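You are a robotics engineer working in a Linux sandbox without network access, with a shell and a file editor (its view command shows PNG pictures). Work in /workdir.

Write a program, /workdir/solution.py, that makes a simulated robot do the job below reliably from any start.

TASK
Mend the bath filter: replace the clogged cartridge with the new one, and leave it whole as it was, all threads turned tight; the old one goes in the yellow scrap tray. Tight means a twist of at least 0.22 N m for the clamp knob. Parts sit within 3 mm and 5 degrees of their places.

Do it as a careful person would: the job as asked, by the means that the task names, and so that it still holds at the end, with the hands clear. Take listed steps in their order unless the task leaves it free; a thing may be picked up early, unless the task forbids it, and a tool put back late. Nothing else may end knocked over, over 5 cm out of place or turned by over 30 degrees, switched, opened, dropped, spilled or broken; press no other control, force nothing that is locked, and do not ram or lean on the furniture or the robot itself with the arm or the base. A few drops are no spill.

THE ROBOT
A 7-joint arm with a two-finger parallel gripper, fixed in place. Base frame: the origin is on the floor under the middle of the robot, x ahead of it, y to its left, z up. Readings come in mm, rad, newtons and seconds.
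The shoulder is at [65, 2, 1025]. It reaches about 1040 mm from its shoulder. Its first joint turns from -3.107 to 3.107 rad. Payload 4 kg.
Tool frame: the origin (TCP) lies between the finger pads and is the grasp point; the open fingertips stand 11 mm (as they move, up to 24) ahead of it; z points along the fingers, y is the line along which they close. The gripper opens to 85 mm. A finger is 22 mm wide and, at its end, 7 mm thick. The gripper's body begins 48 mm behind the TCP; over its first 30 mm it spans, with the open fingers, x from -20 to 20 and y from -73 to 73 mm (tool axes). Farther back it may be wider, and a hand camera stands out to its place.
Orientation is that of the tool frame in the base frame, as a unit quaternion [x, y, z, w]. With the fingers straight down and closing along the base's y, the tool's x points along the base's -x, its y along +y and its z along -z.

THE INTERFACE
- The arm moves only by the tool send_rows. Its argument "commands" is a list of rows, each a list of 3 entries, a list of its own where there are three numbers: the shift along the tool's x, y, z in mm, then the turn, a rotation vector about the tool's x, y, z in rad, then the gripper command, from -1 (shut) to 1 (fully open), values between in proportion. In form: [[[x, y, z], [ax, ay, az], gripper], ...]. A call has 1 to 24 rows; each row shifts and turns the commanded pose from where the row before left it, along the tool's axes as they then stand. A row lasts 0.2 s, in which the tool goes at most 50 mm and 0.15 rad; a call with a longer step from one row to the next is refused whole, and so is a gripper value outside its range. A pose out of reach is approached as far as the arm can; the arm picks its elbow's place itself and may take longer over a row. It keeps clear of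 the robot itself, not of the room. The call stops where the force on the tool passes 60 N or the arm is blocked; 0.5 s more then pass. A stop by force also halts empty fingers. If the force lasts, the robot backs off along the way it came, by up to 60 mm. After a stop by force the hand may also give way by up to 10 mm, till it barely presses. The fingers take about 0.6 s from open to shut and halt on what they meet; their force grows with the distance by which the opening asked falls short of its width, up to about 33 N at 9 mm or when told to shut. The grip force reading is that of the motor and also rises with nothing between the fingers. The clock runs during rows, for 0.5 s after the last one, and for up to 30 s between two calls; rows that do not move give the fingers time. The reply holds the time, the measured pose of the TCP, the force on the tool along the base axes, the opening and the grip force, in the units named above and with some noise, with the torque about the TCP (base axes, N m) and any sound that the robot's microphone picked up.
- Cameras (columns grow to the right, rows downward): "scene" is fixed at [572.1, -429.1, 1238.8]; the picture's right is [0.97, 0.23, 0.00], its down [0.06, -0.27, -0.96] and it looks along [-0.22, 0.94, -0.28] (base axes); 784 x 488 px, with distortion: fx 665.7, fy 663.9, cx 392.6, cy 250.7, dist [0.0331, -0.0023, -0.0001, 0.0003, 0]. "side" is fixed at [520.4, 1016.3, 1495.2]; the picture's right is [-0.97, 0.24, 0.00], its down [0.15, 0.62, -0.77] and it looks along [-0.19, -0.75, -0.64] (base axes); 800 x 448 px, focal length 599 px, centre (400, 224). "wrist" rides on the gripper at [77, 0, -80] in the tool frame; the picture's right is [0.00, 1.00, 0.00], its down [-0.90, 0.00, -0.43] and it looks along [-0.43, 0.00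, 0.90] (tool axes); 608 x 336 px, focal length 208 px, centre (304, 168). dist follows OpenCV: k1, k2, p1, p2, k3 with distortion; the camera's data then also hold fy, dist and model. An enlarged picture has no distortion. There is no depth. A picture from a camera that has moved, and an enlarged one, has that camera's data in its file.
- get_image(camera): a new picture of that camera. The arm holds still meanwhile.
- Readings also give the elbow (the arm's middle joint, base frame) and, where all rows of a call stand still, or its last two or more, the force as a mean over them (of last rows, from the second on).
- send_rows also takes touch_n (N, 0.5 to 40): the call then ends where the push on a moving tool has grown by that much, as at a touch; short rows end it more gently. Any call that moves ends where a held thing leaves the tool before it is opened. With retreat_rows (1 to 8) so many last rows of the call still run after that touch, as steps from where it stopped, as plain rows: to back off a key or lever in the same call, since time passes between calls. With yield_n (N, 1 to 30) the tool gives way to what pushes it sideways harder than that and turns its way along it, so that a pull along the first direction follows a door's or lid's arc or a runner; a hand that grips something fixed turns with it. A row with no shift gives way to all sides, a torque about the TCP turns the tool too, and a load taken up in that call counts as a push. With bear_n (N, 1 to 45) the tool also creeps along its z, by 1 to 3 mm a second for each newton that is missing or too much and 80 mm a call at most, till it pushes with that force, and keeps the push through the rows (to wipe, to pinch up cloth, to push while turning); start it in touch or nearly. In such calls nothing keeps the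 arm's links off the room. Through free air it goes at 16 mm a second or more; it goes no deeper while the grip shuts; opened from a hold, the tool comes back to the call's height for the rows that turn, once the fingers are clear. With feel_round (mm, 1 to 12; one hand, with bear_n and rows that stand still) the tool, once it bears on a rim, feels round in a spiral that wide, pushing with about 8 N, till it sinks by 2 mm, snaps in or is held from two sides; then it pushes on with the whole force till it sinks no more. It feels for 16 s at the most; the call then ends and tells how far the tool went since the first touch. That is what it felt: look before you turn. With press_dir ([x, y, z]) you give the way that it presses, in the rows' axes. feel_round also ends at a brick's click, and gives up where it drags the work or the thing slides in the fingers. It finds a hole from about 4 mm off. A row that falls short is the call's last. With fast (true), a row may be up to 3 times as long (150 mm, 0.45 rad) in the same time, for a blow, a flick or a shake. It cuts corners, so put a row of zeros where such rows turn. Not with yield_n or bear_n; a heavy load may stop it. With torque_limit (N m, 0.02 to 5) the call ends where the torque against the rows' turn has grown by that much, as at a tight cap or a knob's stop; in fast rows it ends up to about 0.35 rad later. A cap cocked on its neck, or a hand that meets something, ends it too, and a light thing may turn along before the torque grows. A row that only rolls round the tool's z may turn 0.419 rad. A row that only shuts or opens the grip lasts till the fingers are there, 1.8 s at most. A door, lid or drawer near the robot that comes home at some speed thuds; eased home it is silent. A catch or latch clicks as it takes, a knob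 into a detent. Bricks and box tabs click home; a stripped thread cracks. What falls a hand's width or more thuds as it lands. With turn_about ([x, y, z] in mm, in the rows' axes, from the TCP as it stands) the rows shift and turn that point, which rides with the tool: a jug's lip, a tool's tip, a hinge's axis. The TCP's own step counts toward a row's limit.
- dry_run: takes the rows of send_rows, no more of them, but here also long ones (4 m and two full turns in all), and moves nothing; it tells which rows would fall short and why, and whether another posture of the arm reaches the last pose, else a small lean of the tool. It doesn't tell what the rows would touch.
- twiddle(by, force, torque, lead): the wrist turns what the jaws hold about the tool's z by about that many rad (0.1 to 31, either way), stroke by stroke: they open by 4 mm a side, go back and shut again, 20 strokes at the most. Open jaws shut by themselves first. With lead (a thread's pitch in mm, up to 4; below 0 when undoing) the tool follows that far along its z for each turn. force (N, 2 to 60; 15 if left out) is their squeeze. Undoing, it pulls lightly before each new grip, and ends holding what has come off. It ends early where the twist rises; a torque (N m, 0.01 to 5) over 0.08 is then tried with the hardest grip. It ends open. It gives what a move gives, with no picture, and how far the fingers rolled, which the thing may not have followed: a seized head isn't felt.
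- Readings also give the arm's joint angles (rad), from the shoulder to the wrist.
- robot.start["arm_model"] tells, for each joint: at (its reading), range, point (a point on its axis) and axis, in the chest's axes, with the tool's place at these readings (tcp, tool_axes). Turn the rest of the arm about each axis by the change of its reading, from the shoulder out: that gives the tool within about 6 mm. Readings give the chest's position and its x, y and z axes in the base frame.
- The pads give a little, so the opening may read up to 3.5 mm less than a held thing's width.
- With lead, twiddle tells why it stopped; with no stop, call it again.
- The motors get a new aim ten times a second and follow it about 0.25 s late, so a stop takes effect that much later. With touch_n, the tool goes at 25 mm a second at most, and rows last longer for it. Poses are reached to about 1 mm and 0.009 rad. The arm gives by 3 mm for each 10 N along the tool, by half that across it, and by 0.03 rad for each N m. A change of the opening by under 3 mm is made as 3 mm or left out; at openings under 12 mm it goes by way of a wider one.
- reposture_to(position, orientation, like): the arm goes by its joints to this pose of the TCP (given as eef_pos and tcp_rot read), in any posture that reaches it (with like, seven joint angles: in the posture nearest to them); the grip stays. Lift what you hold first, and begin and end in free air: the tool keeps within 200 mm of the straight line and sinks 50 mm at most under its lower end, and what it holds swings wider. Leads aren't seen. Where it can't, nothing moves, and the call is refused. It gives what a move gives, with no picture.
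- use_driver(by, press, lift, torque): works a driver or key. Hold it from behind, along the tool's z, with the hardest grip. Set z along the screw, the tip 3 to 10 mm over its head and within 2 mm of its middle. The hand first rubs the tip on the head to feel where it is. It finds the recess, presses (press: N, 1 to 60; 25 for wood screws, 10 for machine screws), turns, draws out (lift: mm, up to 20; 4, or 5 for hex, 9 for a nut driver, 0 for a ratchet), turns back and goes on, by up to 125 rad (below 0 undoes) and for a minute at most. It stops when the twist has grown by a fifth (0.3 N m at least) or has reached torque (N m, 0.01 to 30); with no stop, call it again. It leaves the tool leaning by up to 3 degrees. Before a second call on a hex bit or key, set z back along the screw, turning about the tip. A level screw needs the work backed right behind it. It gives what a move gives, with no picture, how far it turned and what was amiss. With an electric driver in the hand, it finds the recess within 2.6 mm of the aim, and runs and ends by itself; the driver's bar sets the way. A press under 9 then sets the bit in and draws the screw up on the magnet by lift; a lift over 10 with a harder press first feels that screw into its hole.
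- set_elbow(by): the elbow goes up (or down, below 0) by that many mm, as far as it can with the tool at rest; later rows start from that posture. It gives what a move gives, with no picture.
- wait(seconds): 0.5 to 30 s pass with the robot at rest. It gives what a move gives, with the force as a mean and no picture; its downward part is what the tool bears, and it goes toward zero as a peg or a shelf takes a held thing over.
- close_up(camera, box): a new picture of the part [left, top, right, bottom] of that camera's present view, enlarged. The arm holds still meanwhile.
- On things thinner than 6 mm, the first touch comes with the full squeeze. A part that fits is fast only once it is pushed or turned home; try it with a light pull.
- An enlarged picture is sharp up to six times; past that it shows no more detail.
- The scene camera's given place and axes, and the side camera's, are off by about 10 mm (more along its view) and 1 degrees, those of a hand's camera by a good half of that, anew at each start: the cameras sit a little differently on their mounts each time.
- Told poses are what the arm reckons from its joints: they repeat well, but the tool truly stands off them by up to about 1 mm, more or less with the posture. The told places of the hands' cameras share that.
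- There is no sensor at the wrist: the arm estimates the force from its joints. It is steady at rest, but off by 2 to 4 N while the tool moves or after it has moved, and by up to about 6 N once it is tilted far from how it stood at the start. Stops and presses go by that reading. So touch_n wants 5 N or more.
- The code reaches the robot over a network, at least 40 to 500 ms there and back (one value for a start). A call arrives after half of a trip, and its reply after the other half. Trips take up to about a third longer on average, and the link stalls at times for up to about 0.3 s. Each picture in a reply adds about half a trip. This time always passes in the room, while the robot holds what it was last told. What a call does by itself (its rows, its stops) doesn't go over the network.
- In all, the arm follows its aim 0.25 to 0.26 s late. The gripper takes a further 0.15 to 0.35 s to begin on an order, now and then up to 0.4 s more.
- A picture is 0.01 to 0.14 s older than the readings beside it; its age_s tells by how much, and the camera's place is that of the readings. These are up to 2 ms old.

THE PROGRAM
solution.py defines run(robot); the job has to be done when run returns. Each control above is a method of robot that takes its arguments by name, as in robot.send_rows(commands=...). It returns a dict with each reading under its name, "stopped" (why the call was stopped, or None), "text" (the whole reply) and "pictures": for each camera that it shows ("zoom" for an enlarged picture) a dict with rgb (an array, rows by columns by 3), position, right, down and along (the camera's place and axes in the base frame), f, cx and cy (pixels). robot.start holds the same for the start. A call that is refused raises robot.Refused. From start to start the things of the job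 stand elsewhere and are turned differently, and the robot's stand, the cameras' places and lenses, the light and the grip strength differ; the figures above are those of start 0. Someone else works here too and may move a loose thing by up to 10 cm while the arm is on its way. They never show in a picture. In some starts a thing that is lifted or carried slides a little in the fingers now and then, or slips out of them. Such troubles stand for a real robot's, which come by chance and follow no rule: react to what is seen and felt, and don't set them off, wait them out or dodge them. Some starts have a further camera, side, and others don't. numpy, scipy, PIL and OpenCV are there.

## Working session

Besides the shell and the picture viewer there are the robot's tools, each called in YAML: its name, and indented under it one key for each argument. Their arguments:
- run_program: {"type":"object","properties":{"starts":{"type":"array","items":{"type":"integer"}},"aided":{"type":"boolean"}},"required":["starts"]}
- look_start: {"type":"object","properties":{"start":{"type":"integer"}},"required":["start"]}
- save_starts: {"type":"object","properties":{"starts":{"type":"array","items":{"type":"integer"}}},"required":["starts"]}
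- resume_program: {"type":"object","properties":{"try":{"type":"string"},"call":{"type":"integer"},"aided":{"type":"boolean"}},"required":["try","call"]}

Start 0 reads:
time: 0.0
eef_pos: [376.6, -3.0, 1208.0]
tcp_rot: [-0.002, 1.0, 0.002, 0.001]
force: [0.0, 0.0, 0.0]
wrist_torque: [0.0, 0.0, 0.0]
opening: 85.2
gripper_force: 0.0
joint angles: [1.97, -0.51, 1.176, 1.34, 0.506, 1.958, 2.508]
elbow: [147.0, -181.1, 1394.9]
chest position: [-0.0, 0.1, 1024.7]
chest axes: [[1.0, 0.0004, 0.0], [-0.0004, 1.0, 0.0], [0.0, 0.0, 1.0]]
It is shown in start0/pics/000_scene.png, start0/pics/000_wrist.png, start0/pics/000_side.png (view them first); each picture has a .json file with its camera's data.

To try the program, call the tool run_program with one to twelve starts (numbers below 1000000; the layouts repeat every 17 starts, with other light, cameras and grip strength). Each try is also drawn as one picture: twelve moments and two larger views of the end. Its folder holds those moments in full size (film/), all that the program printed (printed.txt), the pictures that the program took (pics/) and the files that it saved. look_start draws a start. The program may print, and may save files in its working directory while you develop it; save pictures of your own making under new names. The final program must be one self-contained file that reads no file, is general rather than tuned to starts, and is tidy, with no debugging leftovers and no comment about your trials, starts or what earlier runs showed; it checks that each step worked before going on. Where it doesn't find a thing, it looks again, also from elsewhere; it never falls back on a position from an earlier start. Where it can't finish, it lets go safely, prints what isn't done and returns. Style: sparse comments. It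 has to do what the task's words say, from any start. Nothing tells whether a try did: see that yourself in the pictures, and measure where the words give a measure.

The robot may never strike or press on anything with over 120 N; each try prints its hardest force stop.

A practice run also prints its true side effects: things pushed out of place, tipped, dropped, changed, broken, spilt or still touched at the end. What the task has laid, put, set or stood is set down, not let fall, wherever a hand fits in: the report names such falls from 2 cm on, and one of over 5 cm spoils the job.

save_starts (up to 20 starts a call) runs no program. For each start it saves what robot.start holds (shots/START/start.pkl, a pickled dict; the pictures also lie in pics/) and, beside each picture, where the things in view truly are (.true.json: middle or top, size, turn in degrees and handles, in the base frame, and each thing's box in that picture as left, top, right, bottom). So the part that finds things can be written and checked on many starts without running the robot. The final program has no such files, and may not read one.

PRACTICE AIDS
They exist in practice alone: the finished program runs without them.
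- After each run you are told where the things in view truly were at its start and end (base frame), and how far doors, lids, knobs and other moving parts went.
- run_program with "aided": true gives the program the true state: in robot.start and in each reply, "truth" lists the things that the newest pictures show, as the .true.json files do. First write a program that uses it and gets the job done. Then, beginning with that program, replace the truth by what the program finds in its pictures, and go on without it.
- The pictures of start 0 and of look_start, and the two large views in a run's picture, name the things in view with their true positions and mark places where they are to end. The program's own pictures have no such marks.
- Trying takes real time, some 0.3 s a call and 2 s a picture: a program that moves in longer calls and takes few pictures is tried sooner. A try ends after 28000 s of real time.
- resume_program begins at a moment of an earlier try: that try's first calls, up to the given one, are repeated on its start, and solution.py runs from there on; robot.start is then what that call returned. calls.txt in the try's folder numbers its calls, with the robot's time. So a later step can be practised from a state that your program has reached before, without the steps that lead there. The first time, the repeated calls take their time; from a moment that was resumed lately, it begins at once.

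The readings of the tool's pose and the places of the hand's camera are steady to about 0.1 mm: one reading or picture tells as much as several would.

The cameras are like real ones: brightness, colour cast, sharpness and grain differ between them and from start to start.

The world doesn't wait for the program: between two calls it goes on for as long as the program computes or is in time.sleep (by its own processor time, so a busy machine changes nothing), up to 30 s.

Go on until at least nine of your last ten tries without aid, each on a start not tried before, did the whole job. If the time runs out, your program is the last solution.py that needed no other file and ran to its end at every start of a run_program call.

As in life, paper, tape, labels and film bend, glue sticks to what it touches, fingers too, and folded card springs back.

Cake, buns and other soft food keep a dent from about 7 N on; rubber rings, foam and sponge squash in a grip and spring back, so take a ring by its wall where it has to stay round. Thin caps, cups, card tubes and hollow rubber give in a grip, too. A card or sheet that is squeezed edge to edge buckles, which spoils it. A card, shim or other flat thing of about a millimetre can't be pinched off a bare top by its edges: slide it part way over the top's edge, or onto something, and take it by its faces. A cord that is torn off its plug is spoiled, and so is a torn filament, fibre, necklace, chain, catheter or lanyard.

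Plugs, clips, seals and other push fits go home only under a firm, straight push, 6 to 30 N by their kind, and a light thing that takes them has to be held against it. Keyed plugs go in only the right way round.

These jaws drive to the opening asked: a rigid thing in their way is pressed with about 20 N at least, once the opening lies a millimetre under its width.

```bash
cd /workdir; ls -laR . | head -50; for f in start0/pics/*.json; do echo $f; cat $f; echo; done; nproc; free -g; python3 -c "import cv2, scipy, numpy; print(cv2.__version__, scipy.__version__, numpy.__version__)"
```

```text
.:
total 16
drwxr-xr-x  4 agent agent 4096 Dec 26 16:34 .
drwxr-xr-x 22 root  root  4096 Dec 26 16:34 ..
drwxr-xr-x  2 agent agent 4096 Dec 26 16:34 pics
drwxr-xr-x  3 agent agent 4096 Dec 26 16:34 start0

./pics:
total 8
drwxr-xr-x 2 agent agent 4096 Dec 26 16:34 .
drwxr-xr-x 4 agent agent 4096 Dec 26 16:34 ..

./start0:
total 12
drwxr-xr-x 3 agent agent 4096 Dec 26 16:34 .
drwxr-xr-x 4 agent agent 4096 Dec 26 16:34 ..
drwxr-xr-x 2 agent agent 4096 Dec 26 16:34 pics

./start0/pics:
total 1408
drwxr-xr-x 2 agent agent   4096 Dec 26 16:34 .
drwxr-xr-x 3 agent agent   4096 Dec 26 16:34 ..
-rw-r--r-- 1 agent agent    275 Jan  1  1970 000_scene.json
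-rw-r--r-- 1 agent agent 566729 Jan  1  1970 000_scene.png
-rw-r--r-- 1 agent agent    197 Jan  1  1970 000_side.json
-rw-r--r-- 1 agent agent 516814 Jan  1  1970 000_side.png
-rw-r--r-- 1 agent agent    190 Jan  1  1970 000_wrist.json
-rw-r--r-- 1 agent agent 328462 Jan  1  1970 000_wrist.png
start0/pics/000_scene.json
{"position": [572.1, -429.1, 1238.8], "right": [0.9736, 0.2284, 0.0], "down": [0.0629, -0.2683, -0.9613], "along": [-0.2195, 0.9359, -0.2756], "f": 665.7, "cx": 392.6, "cy": 250.7, "fy": 663.9, "dist": [0.0331, -0.0023, -0.0001, 0.0003, 0], "model": "radial", "age_s": 0.103}
start0/pics/000_side.json
{"position": [520.4, 1016.3, 1495.2], "right": [-0.9704, 0.2415, 0.0], "down": [0.1543, 0.6201, -0.7692], "along": [-0.1857, -0.7464, -0.6391], "f": 599.3, "cx": 400.0, "cy": 224.0, "age_s": 0.122}
start0/pics/000_wrist.json
{"position": [299.5, -2.9, 1288.0], "right": [-0.0027, 1.0, 0.0022], "down": [0.9019, 0.0014, 0.432], "along": [0.432, 0.0032, -0.9019], "f": 208.3, "cx": 304.0, "cy": 168.0, "age_s": 0.117}
2
               total        used        free      shared  buff/cache   available
Mem:               3           0           3           0           0           3
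Swap:              0           0           0
4.12.0 1.16.1 2.3.5
```

View /workdir/start0/pics/000_scene.png

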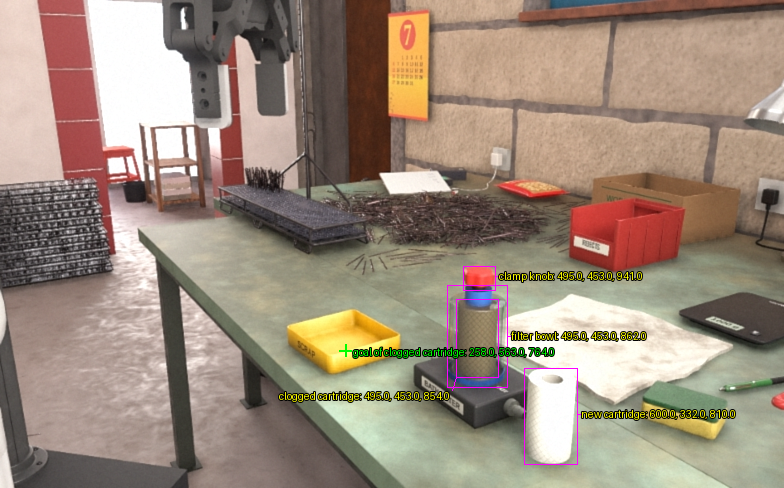

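View /workdir/start0/pics/000_wrist.png

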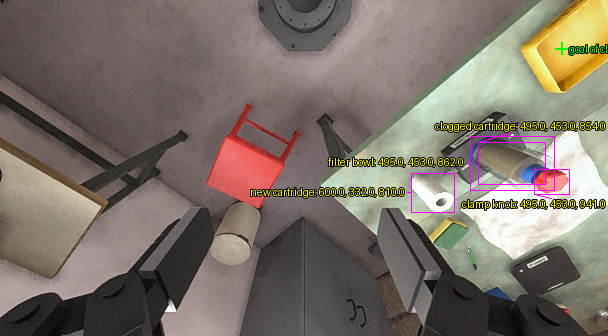

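View /workdir/start0/pics/000_side.png

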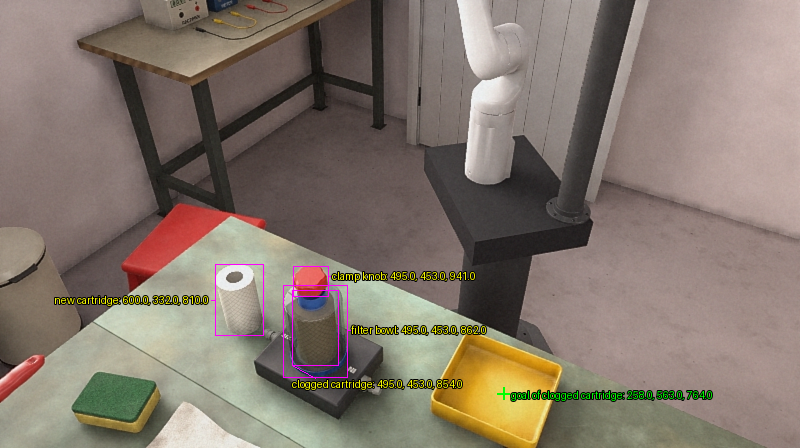

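save_starts:
  starts: [0,1,2,3,4,5,6,7,8,9,10,11,12,13,14,15,16]

```text
shots/0: start.pkl, pics/000_scene.true.json, pics/000_wrist.true.json, pics/000_side.true.json
shots/1: start.pkl, pics/000_scene.true.json, pics/000_wrist.true.json, pics/000_side.true.json
shots/2: start.pkl, pics/000_scene.true.json, pics/000_wrist.true.json, pics/000_side.true.json
shots/3: start.pkl, pics/000_scene.true.json, pics/000_wrist.true.json, pics/000_side.true.json
shots/4: start.pkl, pics/000_scene.true.json, pics/000_wrist.true.json, pics/000_side.true.json
shots/5: start.pkl, pics/000_scene.true.json, pics/000_wrist.true.json, pics/000_side.true.json
shots/6: start.pkl, pics/000_scene.true.json, pics/000_wrist.true.json, pics/000_side.true.json
shots/7: start.pkl, pics/000_scene.true.json, pics/000_wrist.true.json, pics/000_side.true.json
shots/8: start.pkl, pics/000_scene.true.json, pics/000_wrist.true.json, pics/000_side.true.json
shots/9: start.pkl, pics/000_scene.true.json, pics/000_wrist.true.json, pics/000_side.true.json
shots/10: start.pkl, pics/000_scene.true.json, pics/000_wrist.true.json, pics/000_side.true.json
shots/11: start.pkl, pics/000_scene.true.json, pics/000_wrist.true.json, pics/000_side.true.json
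shots/12: start.pkl, pics/000_scene.true.json, pics/000_wrist.true.json, pics/000_side.true.json
shots/13: start.pkl, pics/000_scene.true.json, pics/000_wrist.true.json, pics/000_side.true.json
shots/14: start.pkl, pics/000_scene.true.json, pics/000_wrist.true.json, pics/000_side.true.json
shots/15: start.pkl, pics/000_scene.true.json, pics/000_wrist.true.json, pics/000_side.true.json
shots/16: start.pkl, pics/000_scene.true.json, pics/000_wrist.true.json, pics/000_side.true.json
```

```bash
cd /workdir; ls shots/0 shots/0/pics; cat shots/0/pics/*.true.json; python3 -c "
import pickle
s=pickle.load(open('shots/0/start.pkl','rb'))
for k,v in s.items():
    if k=='pictures':
        for c,p in v.items(): print(c,{a:(b.shape if hasattr(b,'shape') and b.ndim>1 else b) for a,b in p.items()})
    else: print(k,v)
"
```

```text
shots/0:
pics
start.pkl

shots/0/pics:
000_scene.json
000_scene.png
000_scene.true.json
000_side.json
000_side.png
000_side.true.json
000_wrist.json
000_wrist.png
000_wrist.true.json
{"time_s": 0.0, "things": [{"name": "new cartridge", "centre": [600.0, 332.0, 810.0], "size": [56.0, 56.0, 100.0], "yaw": 74.0, "tilt": 0, "foot_top_z": [760.0, 860.0], "box": [524, 368, 577, 464]}, {"name": "filter bowl", "centre": [495.0, 453.0, 862.0], "size": [80.0, 80.0, 132.0], "yaw": -45.0, "tilt": 0, "foot_top_z": [796.0, 928.0], "box": [447, 285, 507, 387]}, {"name": "clamp knob", "centre": [495.0, 453.0, 941.0], "size": [42.0, 42.0, 26.0], "yaw": -45.0, "tilt": 0, "foot_top_z": [928.0, 954.0], "box": [463, 266, 495, 290]}, {"name": "clogged cartridge", "centre": [495.0, 453.0, 854.0], "size": [56.0, 56.0, 100.0], "yaw": -45.0, "tilt": 0, "foot_top_z": [804.0, 904.0], "box": [456, 299, 498, 377]}, {"name": "yellow scrap tray", "top": [258.0, 563.0, 764.0], "size":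 [144.0, 134.0], "yaw": -41.0}]}{"time_s": 0.0, "things": [{"name": "new cartridge", "centre": [600.0, 332.0, 810.0], "size": [56.0, 56.0, 100.0], "yaw": 74.0, "tilt": 0, "foot_top_z": [760.0, 860.0], "box": [215, 264, 263, 335]}, {"name": "filter bowl", "centre": [495.0, 453.0, 862.0], "size": [80.0, 80.0, 132.0], "yaw": -45.0, "tilt": 0, "foot_top_z": [796.0, 928.0], "box": [283, 285, 347, 377]}, {"name": "clamp knob", "centre": [495.0, 453.0, 941.0], "size": [42.0, 42.0, 26.0], "yaw": -45.0, "tilt": 0, "foot_top_z": [928.0, 954.0], "box": [293, 266, 328, 296]}, {"name": "clogged cartridge", "centre": [495.0, 453.0, 854.0], "size": [56.0, 56.0, 100.0], "yaw": -45.0, "tilt": 0, "foot_top_z": [804.0, 904.0], "box": [292, 290, 338, 365]}, {"name": "yellow scrap tray", "top": [258.0, 563.0, 764.0], "size": [144.0, 134.0], "yaw": -41.0}]}{"time_s": 0.0, "things": [{"name": "new cartridge", "centre": [600.0, 332.0, 810.0], "size": [56.0, 56.0, 100.0], "yaw": 74.0, "tilt": 0, "foot_top_z": [760.0, 860.0], "box": [411, 173, 454, 212]}, {"name": "filter bowl", "centre": [495.0, 453.0, 862.0], "size": [80.0, 80.0, 132.0], "yaw": -45.0, "tilt": 0, "foot_top_z": [796.0, 928.0], "box": [470, 136, 554, 190]}, {"name": "clamp knob", "centre": [495.0, 453.0, 941.0], "size": [42.0, 42.0, 26.0], "yaw": -45.0, "tilt": 0, "foot_top_z": [928.0, 954.0], "box": [534, 169, 569, 194]}, {"name": "clogged cartridge", "centre": [495.0, 453.0, 854.0], "size": [56.0, 56.0, 100.0], "yaw": -45.0, "tilt": 0, "foot_top_z": [804.0, 904.0], "box": [478, 142, 545, 184]}, {"name": "yellow scrap tray", "top": [258.0, 563.0, 764.0], "size": [144.0, 134.0], "yaw": -41.0}]}stopped None
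text time: 0.0
eef_pos: [376.6, -3.0, 1208.0]
tcp_rot: [-0.002, 1.0, 0.002, 0.001]
force: [0.0, 0.0, 0.0]
wrist_torque: [0.0, 0.0, 0.0]
opening: 85.2
gripper_force: 0.0
joint angles: [1.97, -0.51, 1.176, 1.34, 0.506, 1.958, 2.508]
elbow: [147.0, -181.1, 1394.9]
chest position: [-0.0, 0.1, 1024.7]
chest axes: [[1.0, 0.0004, 0.0], [-0.0004, 1.0, 0.0], [0.0, 0.0, 1.0]]
time 0.0
eef_pos [376.6, -3.0, 1208.0]
tcp_rot [-0.002, 1.0, 0.002, 0.001]
force [0.0, 0.0, 0.0]
wrist_torque [0.0, 0.0, 0.0]
opening 85.2
gripper_force 0.0
joint angles [1.97, -0.51, 1.176, 1.34, 0.506, 1.958, 2.508]
elbow [147.0, -181.1, 1394.9]
chest position [-0.0, 0.1, 1024.7]
chest axes [[1.0, 0.0004, 0.0], [-0.0004, 1.0, 0.0], [0.0, 0.0, 1.0]]
scene {'position': array([ 572.1, -429.1, 1238.8]), 'right': array([0.9736, 0.2284, 0.    ]), 'down': array([ 0.0629, -0.2683, -0.9613]), 'along': array([-0.2195,  0.9359, -0.2756]), 'f': 665.7, 'cx': 392.6, 'cy': 250.7, 'fy': 663.9, 'dist': array([ 0.0331, -0.0023, -0.0001,  0.0003,  0.    ]), 'model': 'radial', 'age_s': 0.103, 'rgb': (488, 784, 3)}
wrist {'position': array([ 299.5,   -2.9, 1288. ]), 'right': array([-0.0027,  1.    ,  0.0022]), 'down': array([0.9019, 0.0014, 0.432 ]), 'along': array([ 0.432 ,  0.0032, -0.9019]), 'f': 208.3, 'cx': 304.0, 'cy': 168.0, 'age_s': 0.117, 'rgb': (336, 608, 3)}
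side {'position': array([ 520.4, 1016.3, 1495.2]), 'right': array([-0.9704,  0.2415,  0.    ]), 'down': array([ 0.1543,  0.6201, -0.7692]), 'along': array([-0.1857, -0.7464, -0.6391]), 'f': 599.3, 'cx': 400.0, 'cy': 224.0, 'age_s': 0.122, 'rgb': (448, 800, 3)}
arm_model {'at': [1.97065, -0.50946, 1.17688, 1.34129, 0.50684, 1.95861, 2.50874], 'range': [[-3.05433, 3.05433], [-2.19911, 2.19911], [-3.05433, 3.05433], [0.03491, 2.53073], [-3.05433, 3.05433], [-2.04204, 2.04204], [-3.05433, 3.05433]], 'point': [[60.0, 0.0, -128.4], [64.9, 2.1, 0.0], [110.8, -89.9, 183.7], [146.5, -180.7, 370.2], [297.4, -62.6, 452.5], [376.1, -4.4, 492.8], [376.3, -3.7, 325.4]], 'axis': [[0.0, 0.0, 1.0], [-0.9211, -0.3893, 0.0], [-0.1899, 0.4493, -0.873], [-0.6673, 0.5931, 0.4504], [-0.7445, -0.5483, -0.3809], [-0.5936, 0.8047, 0.0018], [-0.0014, -0.0032, 1.0]], 'slides': [False, False, False, False, False, False, False], 'tcp': [376.5, -3.2, 183.3], 'tool_axes': [[-1.0, -0.0028, -0.0014], [-0.0028, 1.0, 0.0032], [0.0014, 0.0032, -1.0]]}
```

```bash
cd /workdir; cat > ls_starts.py <<'E'
import pickle, json, glob, numpy as np, cv2,sys
from PIL import Image
ims=[];ws=[]
for i in range(17):
    s=pickle.load(open(f'shots/{i}/start.pkl','rb'))
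    print('---',i,s['eef_pos'],s['tcp_rot'],s['joint angles'],s['chest position'],list(s['pictures']), s['pictures']['scene']['position'], s['pictures']['scene']['rgb'].shape, s['pictures']['wrist']['rgb'].shape, s['pictures']['wrist']['f'], s['pictures']['wrist'].get('dist'))
    d={}
    for f in glob.glob(f'shots/{i}/pics/*.true.json'):
        for t in json.load(open(f))['things']:
            d.setdefault(t['name'],[t,[]])[1].append(f.split('_')[-1].split('.')[0])
    for k,(t,c) in d.items(): print('   ',k,t.get('centre',t.get('top')),t['size'],t['yaw'],t.get('foot_top_z'),c)
    ims.append(cv2.resize(s['pictures']['scene']['rgb'],(640,400),interpolation=cv2.INTER_AREA))
    ws.append(cv2.resize(s['pictures']['wrist']['rgb'],(608,336),interpolation=cv2.INTER_AREA))
for n,L in (('scene',ims),('wrist',ws)):
    L=L+[L[0]*0]
    for j in range(2):
        M=L[j*9:j*9+9]
        Image.fromarray(np.vstack([np.hstack(M[r*3:r*3+3]) for r in range(3)])).save(f'/tmp/{n}{j}.png')
E
python3 ls_starts.py
```

```text
--- 0 [376.6, -3.0, 1208.0] [-0.002, 1.0, 0.002, 0.001] [1.97, -0.51, 1.176, 1.34, 0.506, 1.958, 2.508] [-0.0, 0.1, 1024.7] ['scene', 'wrist', 'side'] [ 572.1 -429.1 1238.8] (488, 784, 3) (336, 608, 3) 208.3 None
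    new cartridge [600.0, 332.0, 810.0] [56.0, 56.0, 100.0] 74.0 [760.0, 860.0] ['wrist', 'side', 'scene']
    filter bowl [495.0, 453.0, 862.0] [80.0, 80.0, 132.0] -45.0 [796.0, 928.0] ['wrist', 'side', 'scene']
    clamp knob [495.0, 453.0, 941.0] [42.0, 42.0, 26.0] -45.0 [928.0, 954.0] ['wrist', 'side', 'scene']
    clogged cartridge [495.0, 453.0, 854.0] [56.0, 56.0, 100.0] -45.0 [804.0, 904.0] ['wrist', 'side', 'scene']
    yellow scrap tray [258.0, 563.0, 764.0] [144.0, 134.0] -41.0 None ['wrist', 'side', 'scene']
--- 1 [370.3, -63.8, 1158.7] [0.0, 1.0, 0.001, -0.001] [-0.093, 0.007, 0.117, 1.492, -0.002, 1.646, -2.932] [-0.0, 0.1, 1024.8] ['scene', 'wrist', 'side'] [-296.5 1102.9 1337.4] (488, 784, 3) (336, 608, 3) 208.3 None
    new cartridge [605.0, 37.0, 810.0] [56.0, 56.0, 100.0] 145.0 [760.0, 860.0] ['wrist', 'side', 'scene']
    filter bowl [460.0, 276.0, 862.0] [80.0, 80.0, 132.0] -45.0 [796.0, 928.0] ['wrist', 'side', 'scene']
    clamp knob [460.0, 276.0, 941.0] [42.0, 42.0, 26.0] -45.0 [928.0, 954.0] ['wrist', 'side', 'scene']
    clogged cartridge [460.0, 276.0, 854.0] [56.0, 56.0, 100.0] -45.0 [804.0, 904.0] ['wrist', 'side', 'scene']
    yellow scrap tray [255.0, 395.0, 764.0] [144.0, 134.0] -14.0 None ['wrist', 'side', 'scene']
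--- 2 [430.6, 161.0, 1180.2] [-0.001, 1.0, 0.001, 0.0] [-0.002, 0.274, -0.597, 1.154, 0.155, 1.756, 2.592] [0.1, -0.1, 1024.8] ['scene', 'wrist', 'side'] [ -47.7  831.4 1183.6] (488, 784, 3) (336, 608, 3) 208.3 None
    new cartridge [720.0, 191.0, 810.0] [56.0, 56.0, 100.0] 15.0 [760.0, 860.0] ['wrist', 'side', 'scene']
    filter bowl [601.0, 347.0, 862.0] [80.0, 80.0, 132.0] -45.0 [796.0, 928.0] ['wrist', 'side', 'scene']
    clamp knob [601.0, 347.0, 941.0] [42.0, 42.0, 26.0] -45.0 [928.0, 954.0] ['wrist', 'side', 'scene']
    clogged cartridge [601.0, 347.0, 854.0] [56.0, 56.0, 100.0] -45.0 [804.0, 904.0] ['wrist', 'side', 'scene']
    yellow scrap tray [434.0, 501.0, 764.0] [144.0, 134.0] -49.0 None ['wrist', 'side', 'scene']
--- 3 [341.9, 156.8, 1169.7] [-0.001, 1.0, 0.0, 0.0] [0.288, 0.031, -0.223, 1.433, 0.007, 1.679, 2.632] [0.1, -0.1, 1024.8] ['scene', 'wrist', 'side'] [ 744.9 -502.7 1276.9] (488, 784, 3) (336, 608, 3) 208.3 None
    new cartridge [758.0, 126.0, 810.0] [56.0, 56.0, 100.0] 17.0 [760.0, 860.0] ['wrist', 'side', 'scene']
    filter bowl [601.0, 276.0, 862.0] [80.0, 80.0, 132.0] -45.0 [796.0, 928.0] ['wrist', 'side', 'scene']
    clamp knob [601.0, 276.0, 941.0] [42.0, 42.0, 26.0] -45.0 [928.0, 954.0] ['wrist', 'side', 'scene']
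    clogged cartridge [601.0, 276.0, 854.0] [56.0, 56.0, 100.0] -45.0 [804.0, 904.0] ['wrist', 'side', 'scene']
    yellow scrap tray [370.0, 396.0, 764.0] [144.0, 134.0] -81.0 None ['wrist', 'side', 'scene']
--- 4 [154.7, 406.1, 1084.3] [0.0, 1.0, 0.0, 0.0] [1.33, 0.253, -0.012, 1.442, 0.003, 1.447, 1.799] [-0.0, 0.2, 1024.8] ['scene', 'wrist', 'side'] [ 765.3 -720.8 1255.2] (488, 784, 3) (336, 608, 3) 208.3 None
    new cartridge [719.0, 283.0, 810.0] [56.0, 56.0, 100.0] -82.0 [760.0, 860.0] ['wrist', 'side', 'scene']
    filter bowl [566.0, 382.0, 862.0] [80.0, 80.0, 132.0] -45.0 [796.0, 928.0] ['wrist', 'side', 'scene']
    clamp knob [566.0, 382.0, 941.0] [42.0, 42.0, 26.0] -45.0 [928.0, 954.0] ['wrist', 'side', 'scene']
    clogged cartridge [566.0, 382.0, 854.0] [56.0, 56.0, 100.0] -45.0 [804.0, 904.0] ['wrist', 'side', 'scene']
    yellow scrap tray [337.0, 541.0, 764.0] [144.0, 134.0] -64.0 None ['wrist', 'wrist', 'side', 'side', 'scene', 'scene']
--- 5 [87.7, 366.2, 1121.0] [0.0, 1.0, 0.0, 0.0] [1.487, 0.126, -0.003, 1.482, 0.0, 1.532, 1.649] [-0.1, -0.0, 1024.9] ['scene', 'wrist', 'side'] [ 473.  -418.1 1158.2] (488, 784, 3) (336, 608, 3) 208.3 None
    new cartridge [614.0, 275.0, 810.0] [56.0, 56.0, 100.0] 28.0 [760.0, 860.0] ['wrist', 'side', 'scene']
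    filter bowl [459.0, 347.0, 862.0] [80.0, 80.0, 132.0] -45.0 [796.0, 928.0] ['wrist', 'side', 'scene']
    clamp knob [459.0, 347.0, 941.0] [42.0, 42.0, 26.0] -45.0 [928.0, 954.0] ['wrist', 'side', 'scene']
    clogged cartridge [459.0, 347.0, 854.0] [56.0, 56.0, 100.0] -45.0 [804.0, 904.0] ['wrist', 'side', 'scene']
    yellow scrap tray [279.0, 533.0, 764.0] [144.0, 134.0] -50.0 None ['wrist', 'wrist', 'side', 'side', 'scene', 'scene']
--- 6 [371.3, 271.0, 1135.5] [0.0, 1.0, 0.0, 0.0] [0.719, 0.236, 0.009, 1.299, -0.002, 1.606, 2.431] [-0.1, 0.0, 1024.7] ['scene', 'wrist', 'side'] [-265.2  775.5 1127.7] (488, 784, 3) (336, 608, 3) 208.3 None
    new cartridge [502.0, 143.0, 810.0] [56.0, 56.0, 100.0] -145.0 [760.0, 860.0] ['wrist', 'side', 'scene']
    filter bowl [424.0, 311.0, 862.0] [80.0, 80.0, 132.0] -45.0 [796.0, 928.0] ['wrist', 'side', 'scene']
    clamp knob [424.0, 311.0, 941.0] [42.0, 42.0, 26.0] -45.0 [928.0, 954.0] ['wrist', 'side', 'scene']
    clogged cartridge [424.0, 311.0, 854.0] [56.0, 56.0, 100.0] -45.0 [804.0, 904.0] ['wrist', 'side', 'scene']
    yellow scrap tray [246.0, 440.0, 764.0] [144.0, 134.0] -30.0 None ['wrist', 'wrist', 'side', 'side', 'scene', 'scene']
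    filter base [424.0, 311.0, 850.0] [210.0, 120.0, 180.0] -45.0 [760.0, 940.0] ['wrist', 'side', 'scene']
--- 7 [376.4, 13.7, 1183.0] [-0.001, 1.0, 0.0, 0.001] [-1.965, -0.447, -1.262, 1.382, -0.447, 1.871, -2.546] [-0.0, -0.0, 1024.7] ['scene', 'wrist', 'side'] [ 584.  -466.5 1193.7] (488, 784, 3) (336, 608, 3) 208.3 None
    new cartridge [618.0, 149.0, 810.0] [56.0, 56.0, 100.0] 115.0 [760.0, 860.0] ['wrist', 'side', 'scene']
    filter bowl [601.0, 347.0, 862.0] [80.0, 80.0, 132.0] -45.0 [796.0, 928.0] ['wrist', 'side', 'scene']
    clamp knob [601.0, 347.0, 941.0] [42.0, 42.0, 26.0] -45.0 [928.0, 954.0] ['wrist', 'side', 'scene']
    clogged cartridge [601.0, 347.0, 854.0] [56.0, 56.0, 100.0] -45.0 [804.0, 904.0] ['wrist', 'side', 'scene']
    yellow scrap tray [451.0, 509.0, 764.0] [144.0, 134.0] -53.0 None ['wrist', 'side', 'scene']
--- 8 [63.5, 371.0, 1117.1] [0.0, 1.0, 0.001, 0.001] [1.541, 0.134, -0.023, 1.485, 0.003, 1.52, 1.58] [-0.0, -0.0, 1024.9] ['scene', 'wrist', 'side'] [ 719.5 -395.4 1232. ] (488, 784, 3) (336, 608, 3) 208.3 None
    new cartridge [743.0, 295.0, 810.0] [56.0, 56.0, 100.0] 153.0 [760.0, 860.0] ['wrist', 'side', 'scene']
    filter bowl [495.0, 453.0, 862.0] [80.0, 80.0, 132.0] -45.0 [796.0, 928.0] ['wrist', 'side', 'scene']
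    clamp knob [495.0, 453.0, 941.0] [42.0, 42.0, 26.0] -45.0 [928.0, 954.0] ['wrist', 'side', 'scene']
    clogged cartridge [495.0, 453.0, 854.0] [56.0, 56.0, 100.0] -45.0 [804.0, 904.0] ['wrist', 'side', 'scene']
    yellow scrap tray [292.0, 596.0, 764.0] [144.0, 134.0] -24.0 None ['wrist', 'side', 'scene']
--- 9 [392.5, 239.1, 1170.3] [0.0, 1.0, 0.001, 0.0] [0.541, 0.241, -0.11, 1.185, 0.026, 1.716, 2.498] [-0.1, 0.1, 1024.9] ['scene', 'wrist', 'side'] [ 972.2 -279.9 1319. ] (488, 784, 3) (336, 608, 3) 208.3 None
    new cartridge [685.0, 103.0, 810.0] [56.0, 56.0, 100.0] -43.0 [760.0, 860.0] ['wrist', 'side', 'scene']
    filter bowl [495.0, 241.0, 862.0] [80.0, 80.0, 132.0] -45.0 [796.0, 928.0] ['wrist', 'side', 'scene']
    clamp knob [495.0, 241.0, 941.0] [42.0, 42.0, 26.0] -45.0 [928.0, 954.0] ['wrist', 'side', 'scene']
    clogged cartridge [495.0, 241.0, 854.0] [56.0, 56.0, 100.0] -45.0 [804.0, 904.0] ['wrist', 'side', 'scene']
    yellow scrap tray [282.0, 344.0, 764.0] [144.0, 134.0] -83.0 None ['wrist', 'wrist', 'side', 'side', 'scene', 'scene']
    filter base [495.0, 241.0, 850.0] [210.0, 120.0, 180.0] -45.0 [760.0, 940.0] ['wrist', 'side', 'scene']
--- 10 [259.0, 272.9, 1111.8] [0.0, 1.0, 0.0, 0.0] [0.922, 0.058, -0.016, 1.588, 0.002, 1.496, 2.204] [0.0, 0.1, 1024.6] ['scene', 'wrist', 'side'] [  82.3 1008.1 1318.6] (488, 784, 3) (336, 608, 3) 208.3 None
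    new cartridge [627.0, 189.0, 810.0] [56.0, 56.0, 100.0] 149.0 [760.0, 860.0] ['wrist', 'side', 'scene']
    filter bowl [530.0, 417.0, 862.0] [80.0, 80.0, 132.0] -45.0 [796.0, 928.0] ['wrist', 'side', 'scene']
    clamp knob [530.0, 417.0, 941.0] [42.0, 42.0, 26.0] -45.0 [928.0, 954.0] ['wrist', 'side', 'scene']
    clogged cartridge [530.0, 417.0, 854.0] [56.0, 56.0, 100.0] -45.0 [804.0, 904.0] ['wrist', 'side', 'scene']
    yellow scrap tray [296.0, 528.0, 764.0] [144.0, 134.0] -61.0 None ['wrist', 'wrist', 'side', 'side', 'scene', 'scene']
--- 11 [375.8, -24.7, 1198.0] [0.001, 1.0, 0.0, 0.001] [1.913, -0.539, 1.155, 1.379, 0.531, 1.946, 2.534] [0.1, 0.1, 1024.6] ['scene', 'wrist', 'side'] [  600.7 -1331.1  1272.2] (488, 784, 3) (336, 608, 3) 208.3 None
    new cartridge [791.0, 181.0, 810.0] [56.0, 56.0, 100.0] -142.0 [760.0, 860.0] ['wrist', 'side', 'scene']
    filter bowl [601.0, 347.0, 862.0] [80.0, 80.0, 132.0] -45.0 [796.0, 928.0] ['wrist', 'side', 'scene']
    clamp knob [601.0, 347.0, 941.0] [42.0, 42.0, 26.0] -45.0 [928.0, 954.0] ['wrist', 'side', 'scene']
    clogged cartridge [601.0, 347.0, 854.0] [56.0, 56.0, 100.0] -45.0 [804.0, 904.0] ['wrist', 'side', 'scene']
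    yellow scrap tray [382.0, 490.0, 764.0] [144.0, 134.0] -67.0 None ['wrist', 'side', 'scene']
--- 12 [334.4, 172.7, 1142.0] [-0.001, 1.0, 0.0, -0.002] [0.382, 0.031, -0.18, 1.522, 0.005, 1.593, 2.58] [0.0, 0.1, 1024.7] ['scene', 'wrist', 'side'] [ 602.  -860.6 1329.2] (488, 784, 3) (336, 608, 3) 208.3 None
    new cartridge [708.0, 157.0, 810.0] [56.0, 56.0, 100.0] 102.0 [760.0, 860.0] ['wrist', 'side', 'scene']
    filter bowl [530.0, 276.0, 862.0] [80.0, 80.0, 132.0] -45.0 [796.0, 928.0] ['wrist', 'side', 'scene']
    clamp knob [530.0, 276.0, 941.0] [42.0, 42.0, 26.0] -45.0 [928.0, 954.0] ['wrist', 'side', 'scene']
    clogged cartridge [530.0, 276.0, 854.0] [56.0, 56.0, 100.0] -45.0 [804.0, 904.0] ['wrist', 'side', 'scene']
    yellow scrap tray [321.0, 417.0, 764.0] [144.0, 134.0] -63.0 None ['wrist', 'wrist', 'side', 'side', 'scene', 'scene']
    filter base [530.0, 276.0, 850.0] [210.0, 120.0, 180.0] -45.0 [760.0, 940.0] ['wrist', 'side', 'scene']
--- 13 [308.9, 214.9, 1200.7] [0.0, 1.0, 0.0, 0.0] [0.707, 0.051, -0.002, 1.312, 0.0, 1.778, 2.433] [0.1, 0.2, 1024.8] ['scene', 'wrist', 'side'] [ 832.3 -415.9 1241.9] (488, 784, 3) (336, 608, 3) 208.3 None
    new cartridge [785.0, 202.0, 810.0] [56.0, 56.0, 100.0] 177.0 [760.0, 860.0] ['wrist', 'side', 'scene']
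    filter bowl [636.0, 311.0, 862.0] [80.0, 80.0, 132.0] -45.0 [796.0, 928.0] ['wrist', 'side', 'scene']
    clamp knob [636.0, 311.0, 941.0] [42.0, 42.0, 26.0] -45.0 [928.0, 954.0] ['wrist', 'side', 'scene']
    clogged cartridge [636.0, 311.0, 854.0] [56.0, 56.0, 100.0] -45.0 [804.0, 904.0] ['wrist', 'side', 'scene']
    yellow scrap tray [418.0, 492.0, 764.0] [144.0, 134.0] -40.0 None ['wrist', 'side', 'scene']
--- 14 [369.4, -71.7, 1197.7] [0.0, 1.0, 0.0, 0.0] [0.042, 0.014, 0.281, 1.36, -0.005, 1.768, -2.902] [0.0, -0.0, 1024.8] ['scene', 'wrist', 'side'] [-385.9  421.3 1324.8] (488, 784, 3) (336, 608, 3) 208.3 None
    new cartridge [758.0, 262.0, 810.0] [56.0, 56.0, 100.0] -86.0 [760.0, 860.0] ['wrist', 'side', 'scene']
    filter bowl [566.0, 382.0, 862.0] [80.0, 80.0, 132.0] -45.0 [796.0, 928.0] ['wrist', 'side', 'scene']
    clamp knob [566.0, 382.0, 941.0] [42.0, 42.0, 26.0] -45.0 [928.0, 954.0] ['wrist', 'side', 'scene']
    clogged cartridge [566.0, 382.0, 854.0] [56.0, 56.0, 100.0] -45.0 [804.0, 904.0] ['wrist', 'side', 'scene']
    yellow scrap tray [362.0, 562.0, 764.0] [144.0, 134.0] -39.0 None ['wrist', 'side', 'scene']
--- 15 [375.9, 14.0, 1168.2] [-0.001, 1.0, 0.0, 0.0] [-1.962, -0.476, -1.237, 1.435, -0.466, 1.843, -2.513] [-0.0, 0.0, 1024.9] ['scene', 'wrist', 'side'] [ 261.5 -507.4 1292.6] (488, 784, 3) (336, 608, 3) 208.3 None
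    new cartridge [668.0, 141.0, 810.0] [56.0, 56.0, 100.0] -95.0 [760.0, 860.0] ['wrist', 'side', 'scene']
    filter bowl [530.0, 276.0, 862.0] [80.0, 80.0, 132.0] -45.0 [796.0, 928.0] ['wrist', 'side', 'scene']
    clamp knob [530.0, 276.0, 941.0] [42.0, 42.0, 26.0] -45.0 [928.0, 954.0] ['wrist', 'side', 'scene']
    clogged cartridge [530.0, 276.0, 854.0] [56.0, 56.0, 100.0] -45.0 [804.0, 904.0] ['wrist', 'side', 'scene']
    yellow scrap tray [308.0, 417.0, 764.0] [144.0, 134.0] -56.0 None ['wrist', 'side', 'scene']
--- 16 [334.7, 172.3, 1176.6] [0.001, 1.0, 0.0, 0.0] [0.339, 0.037, -0.229, 1.405, 0.007, 1.702, 2.574] [-0.1, -0.0, 1024.9] ['scene', 'wrist', 'side'] [ 472.5 -502.  1198.6] (488, 784, 3) (336, 608, 3) 208.3 None
    new cartridge [561.0, 142.0, 810.0] [56.0, 56.0, 100.0] -37.0 [760.0, 860.0] ['wrist', 'side', 'scene']
    filter bowl [424.0, 311.0, 862.0] [80.0, 80.0, 132.0] -45.0 [796.0, 928.0] ['wrist', 'side', 'scene']
    clamp knob [424.0, 311.0, 941.0] [42.0, 42.0, 26.0] -45.0 [928.0, 954.0] ['wrist', 'side', 'scene']
    clogged cartridge [424.0, 311.0, 854.0] [56.0, 56.0, 100.0] -45.0 [804.0, 904.0] ['wrist', 'side', 'scene']
    yellow scrap tray [261.0, 437.0, 764.0] [144.0, 134.0] -52.0 None ['wrist', 'side', 'scene']
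    filter base [424.0, 311.0, 850.0] [210.0, 120.0, 180.0] -45.0 [760.0, 940.0] ['wrist', 'side', 'scene']
```

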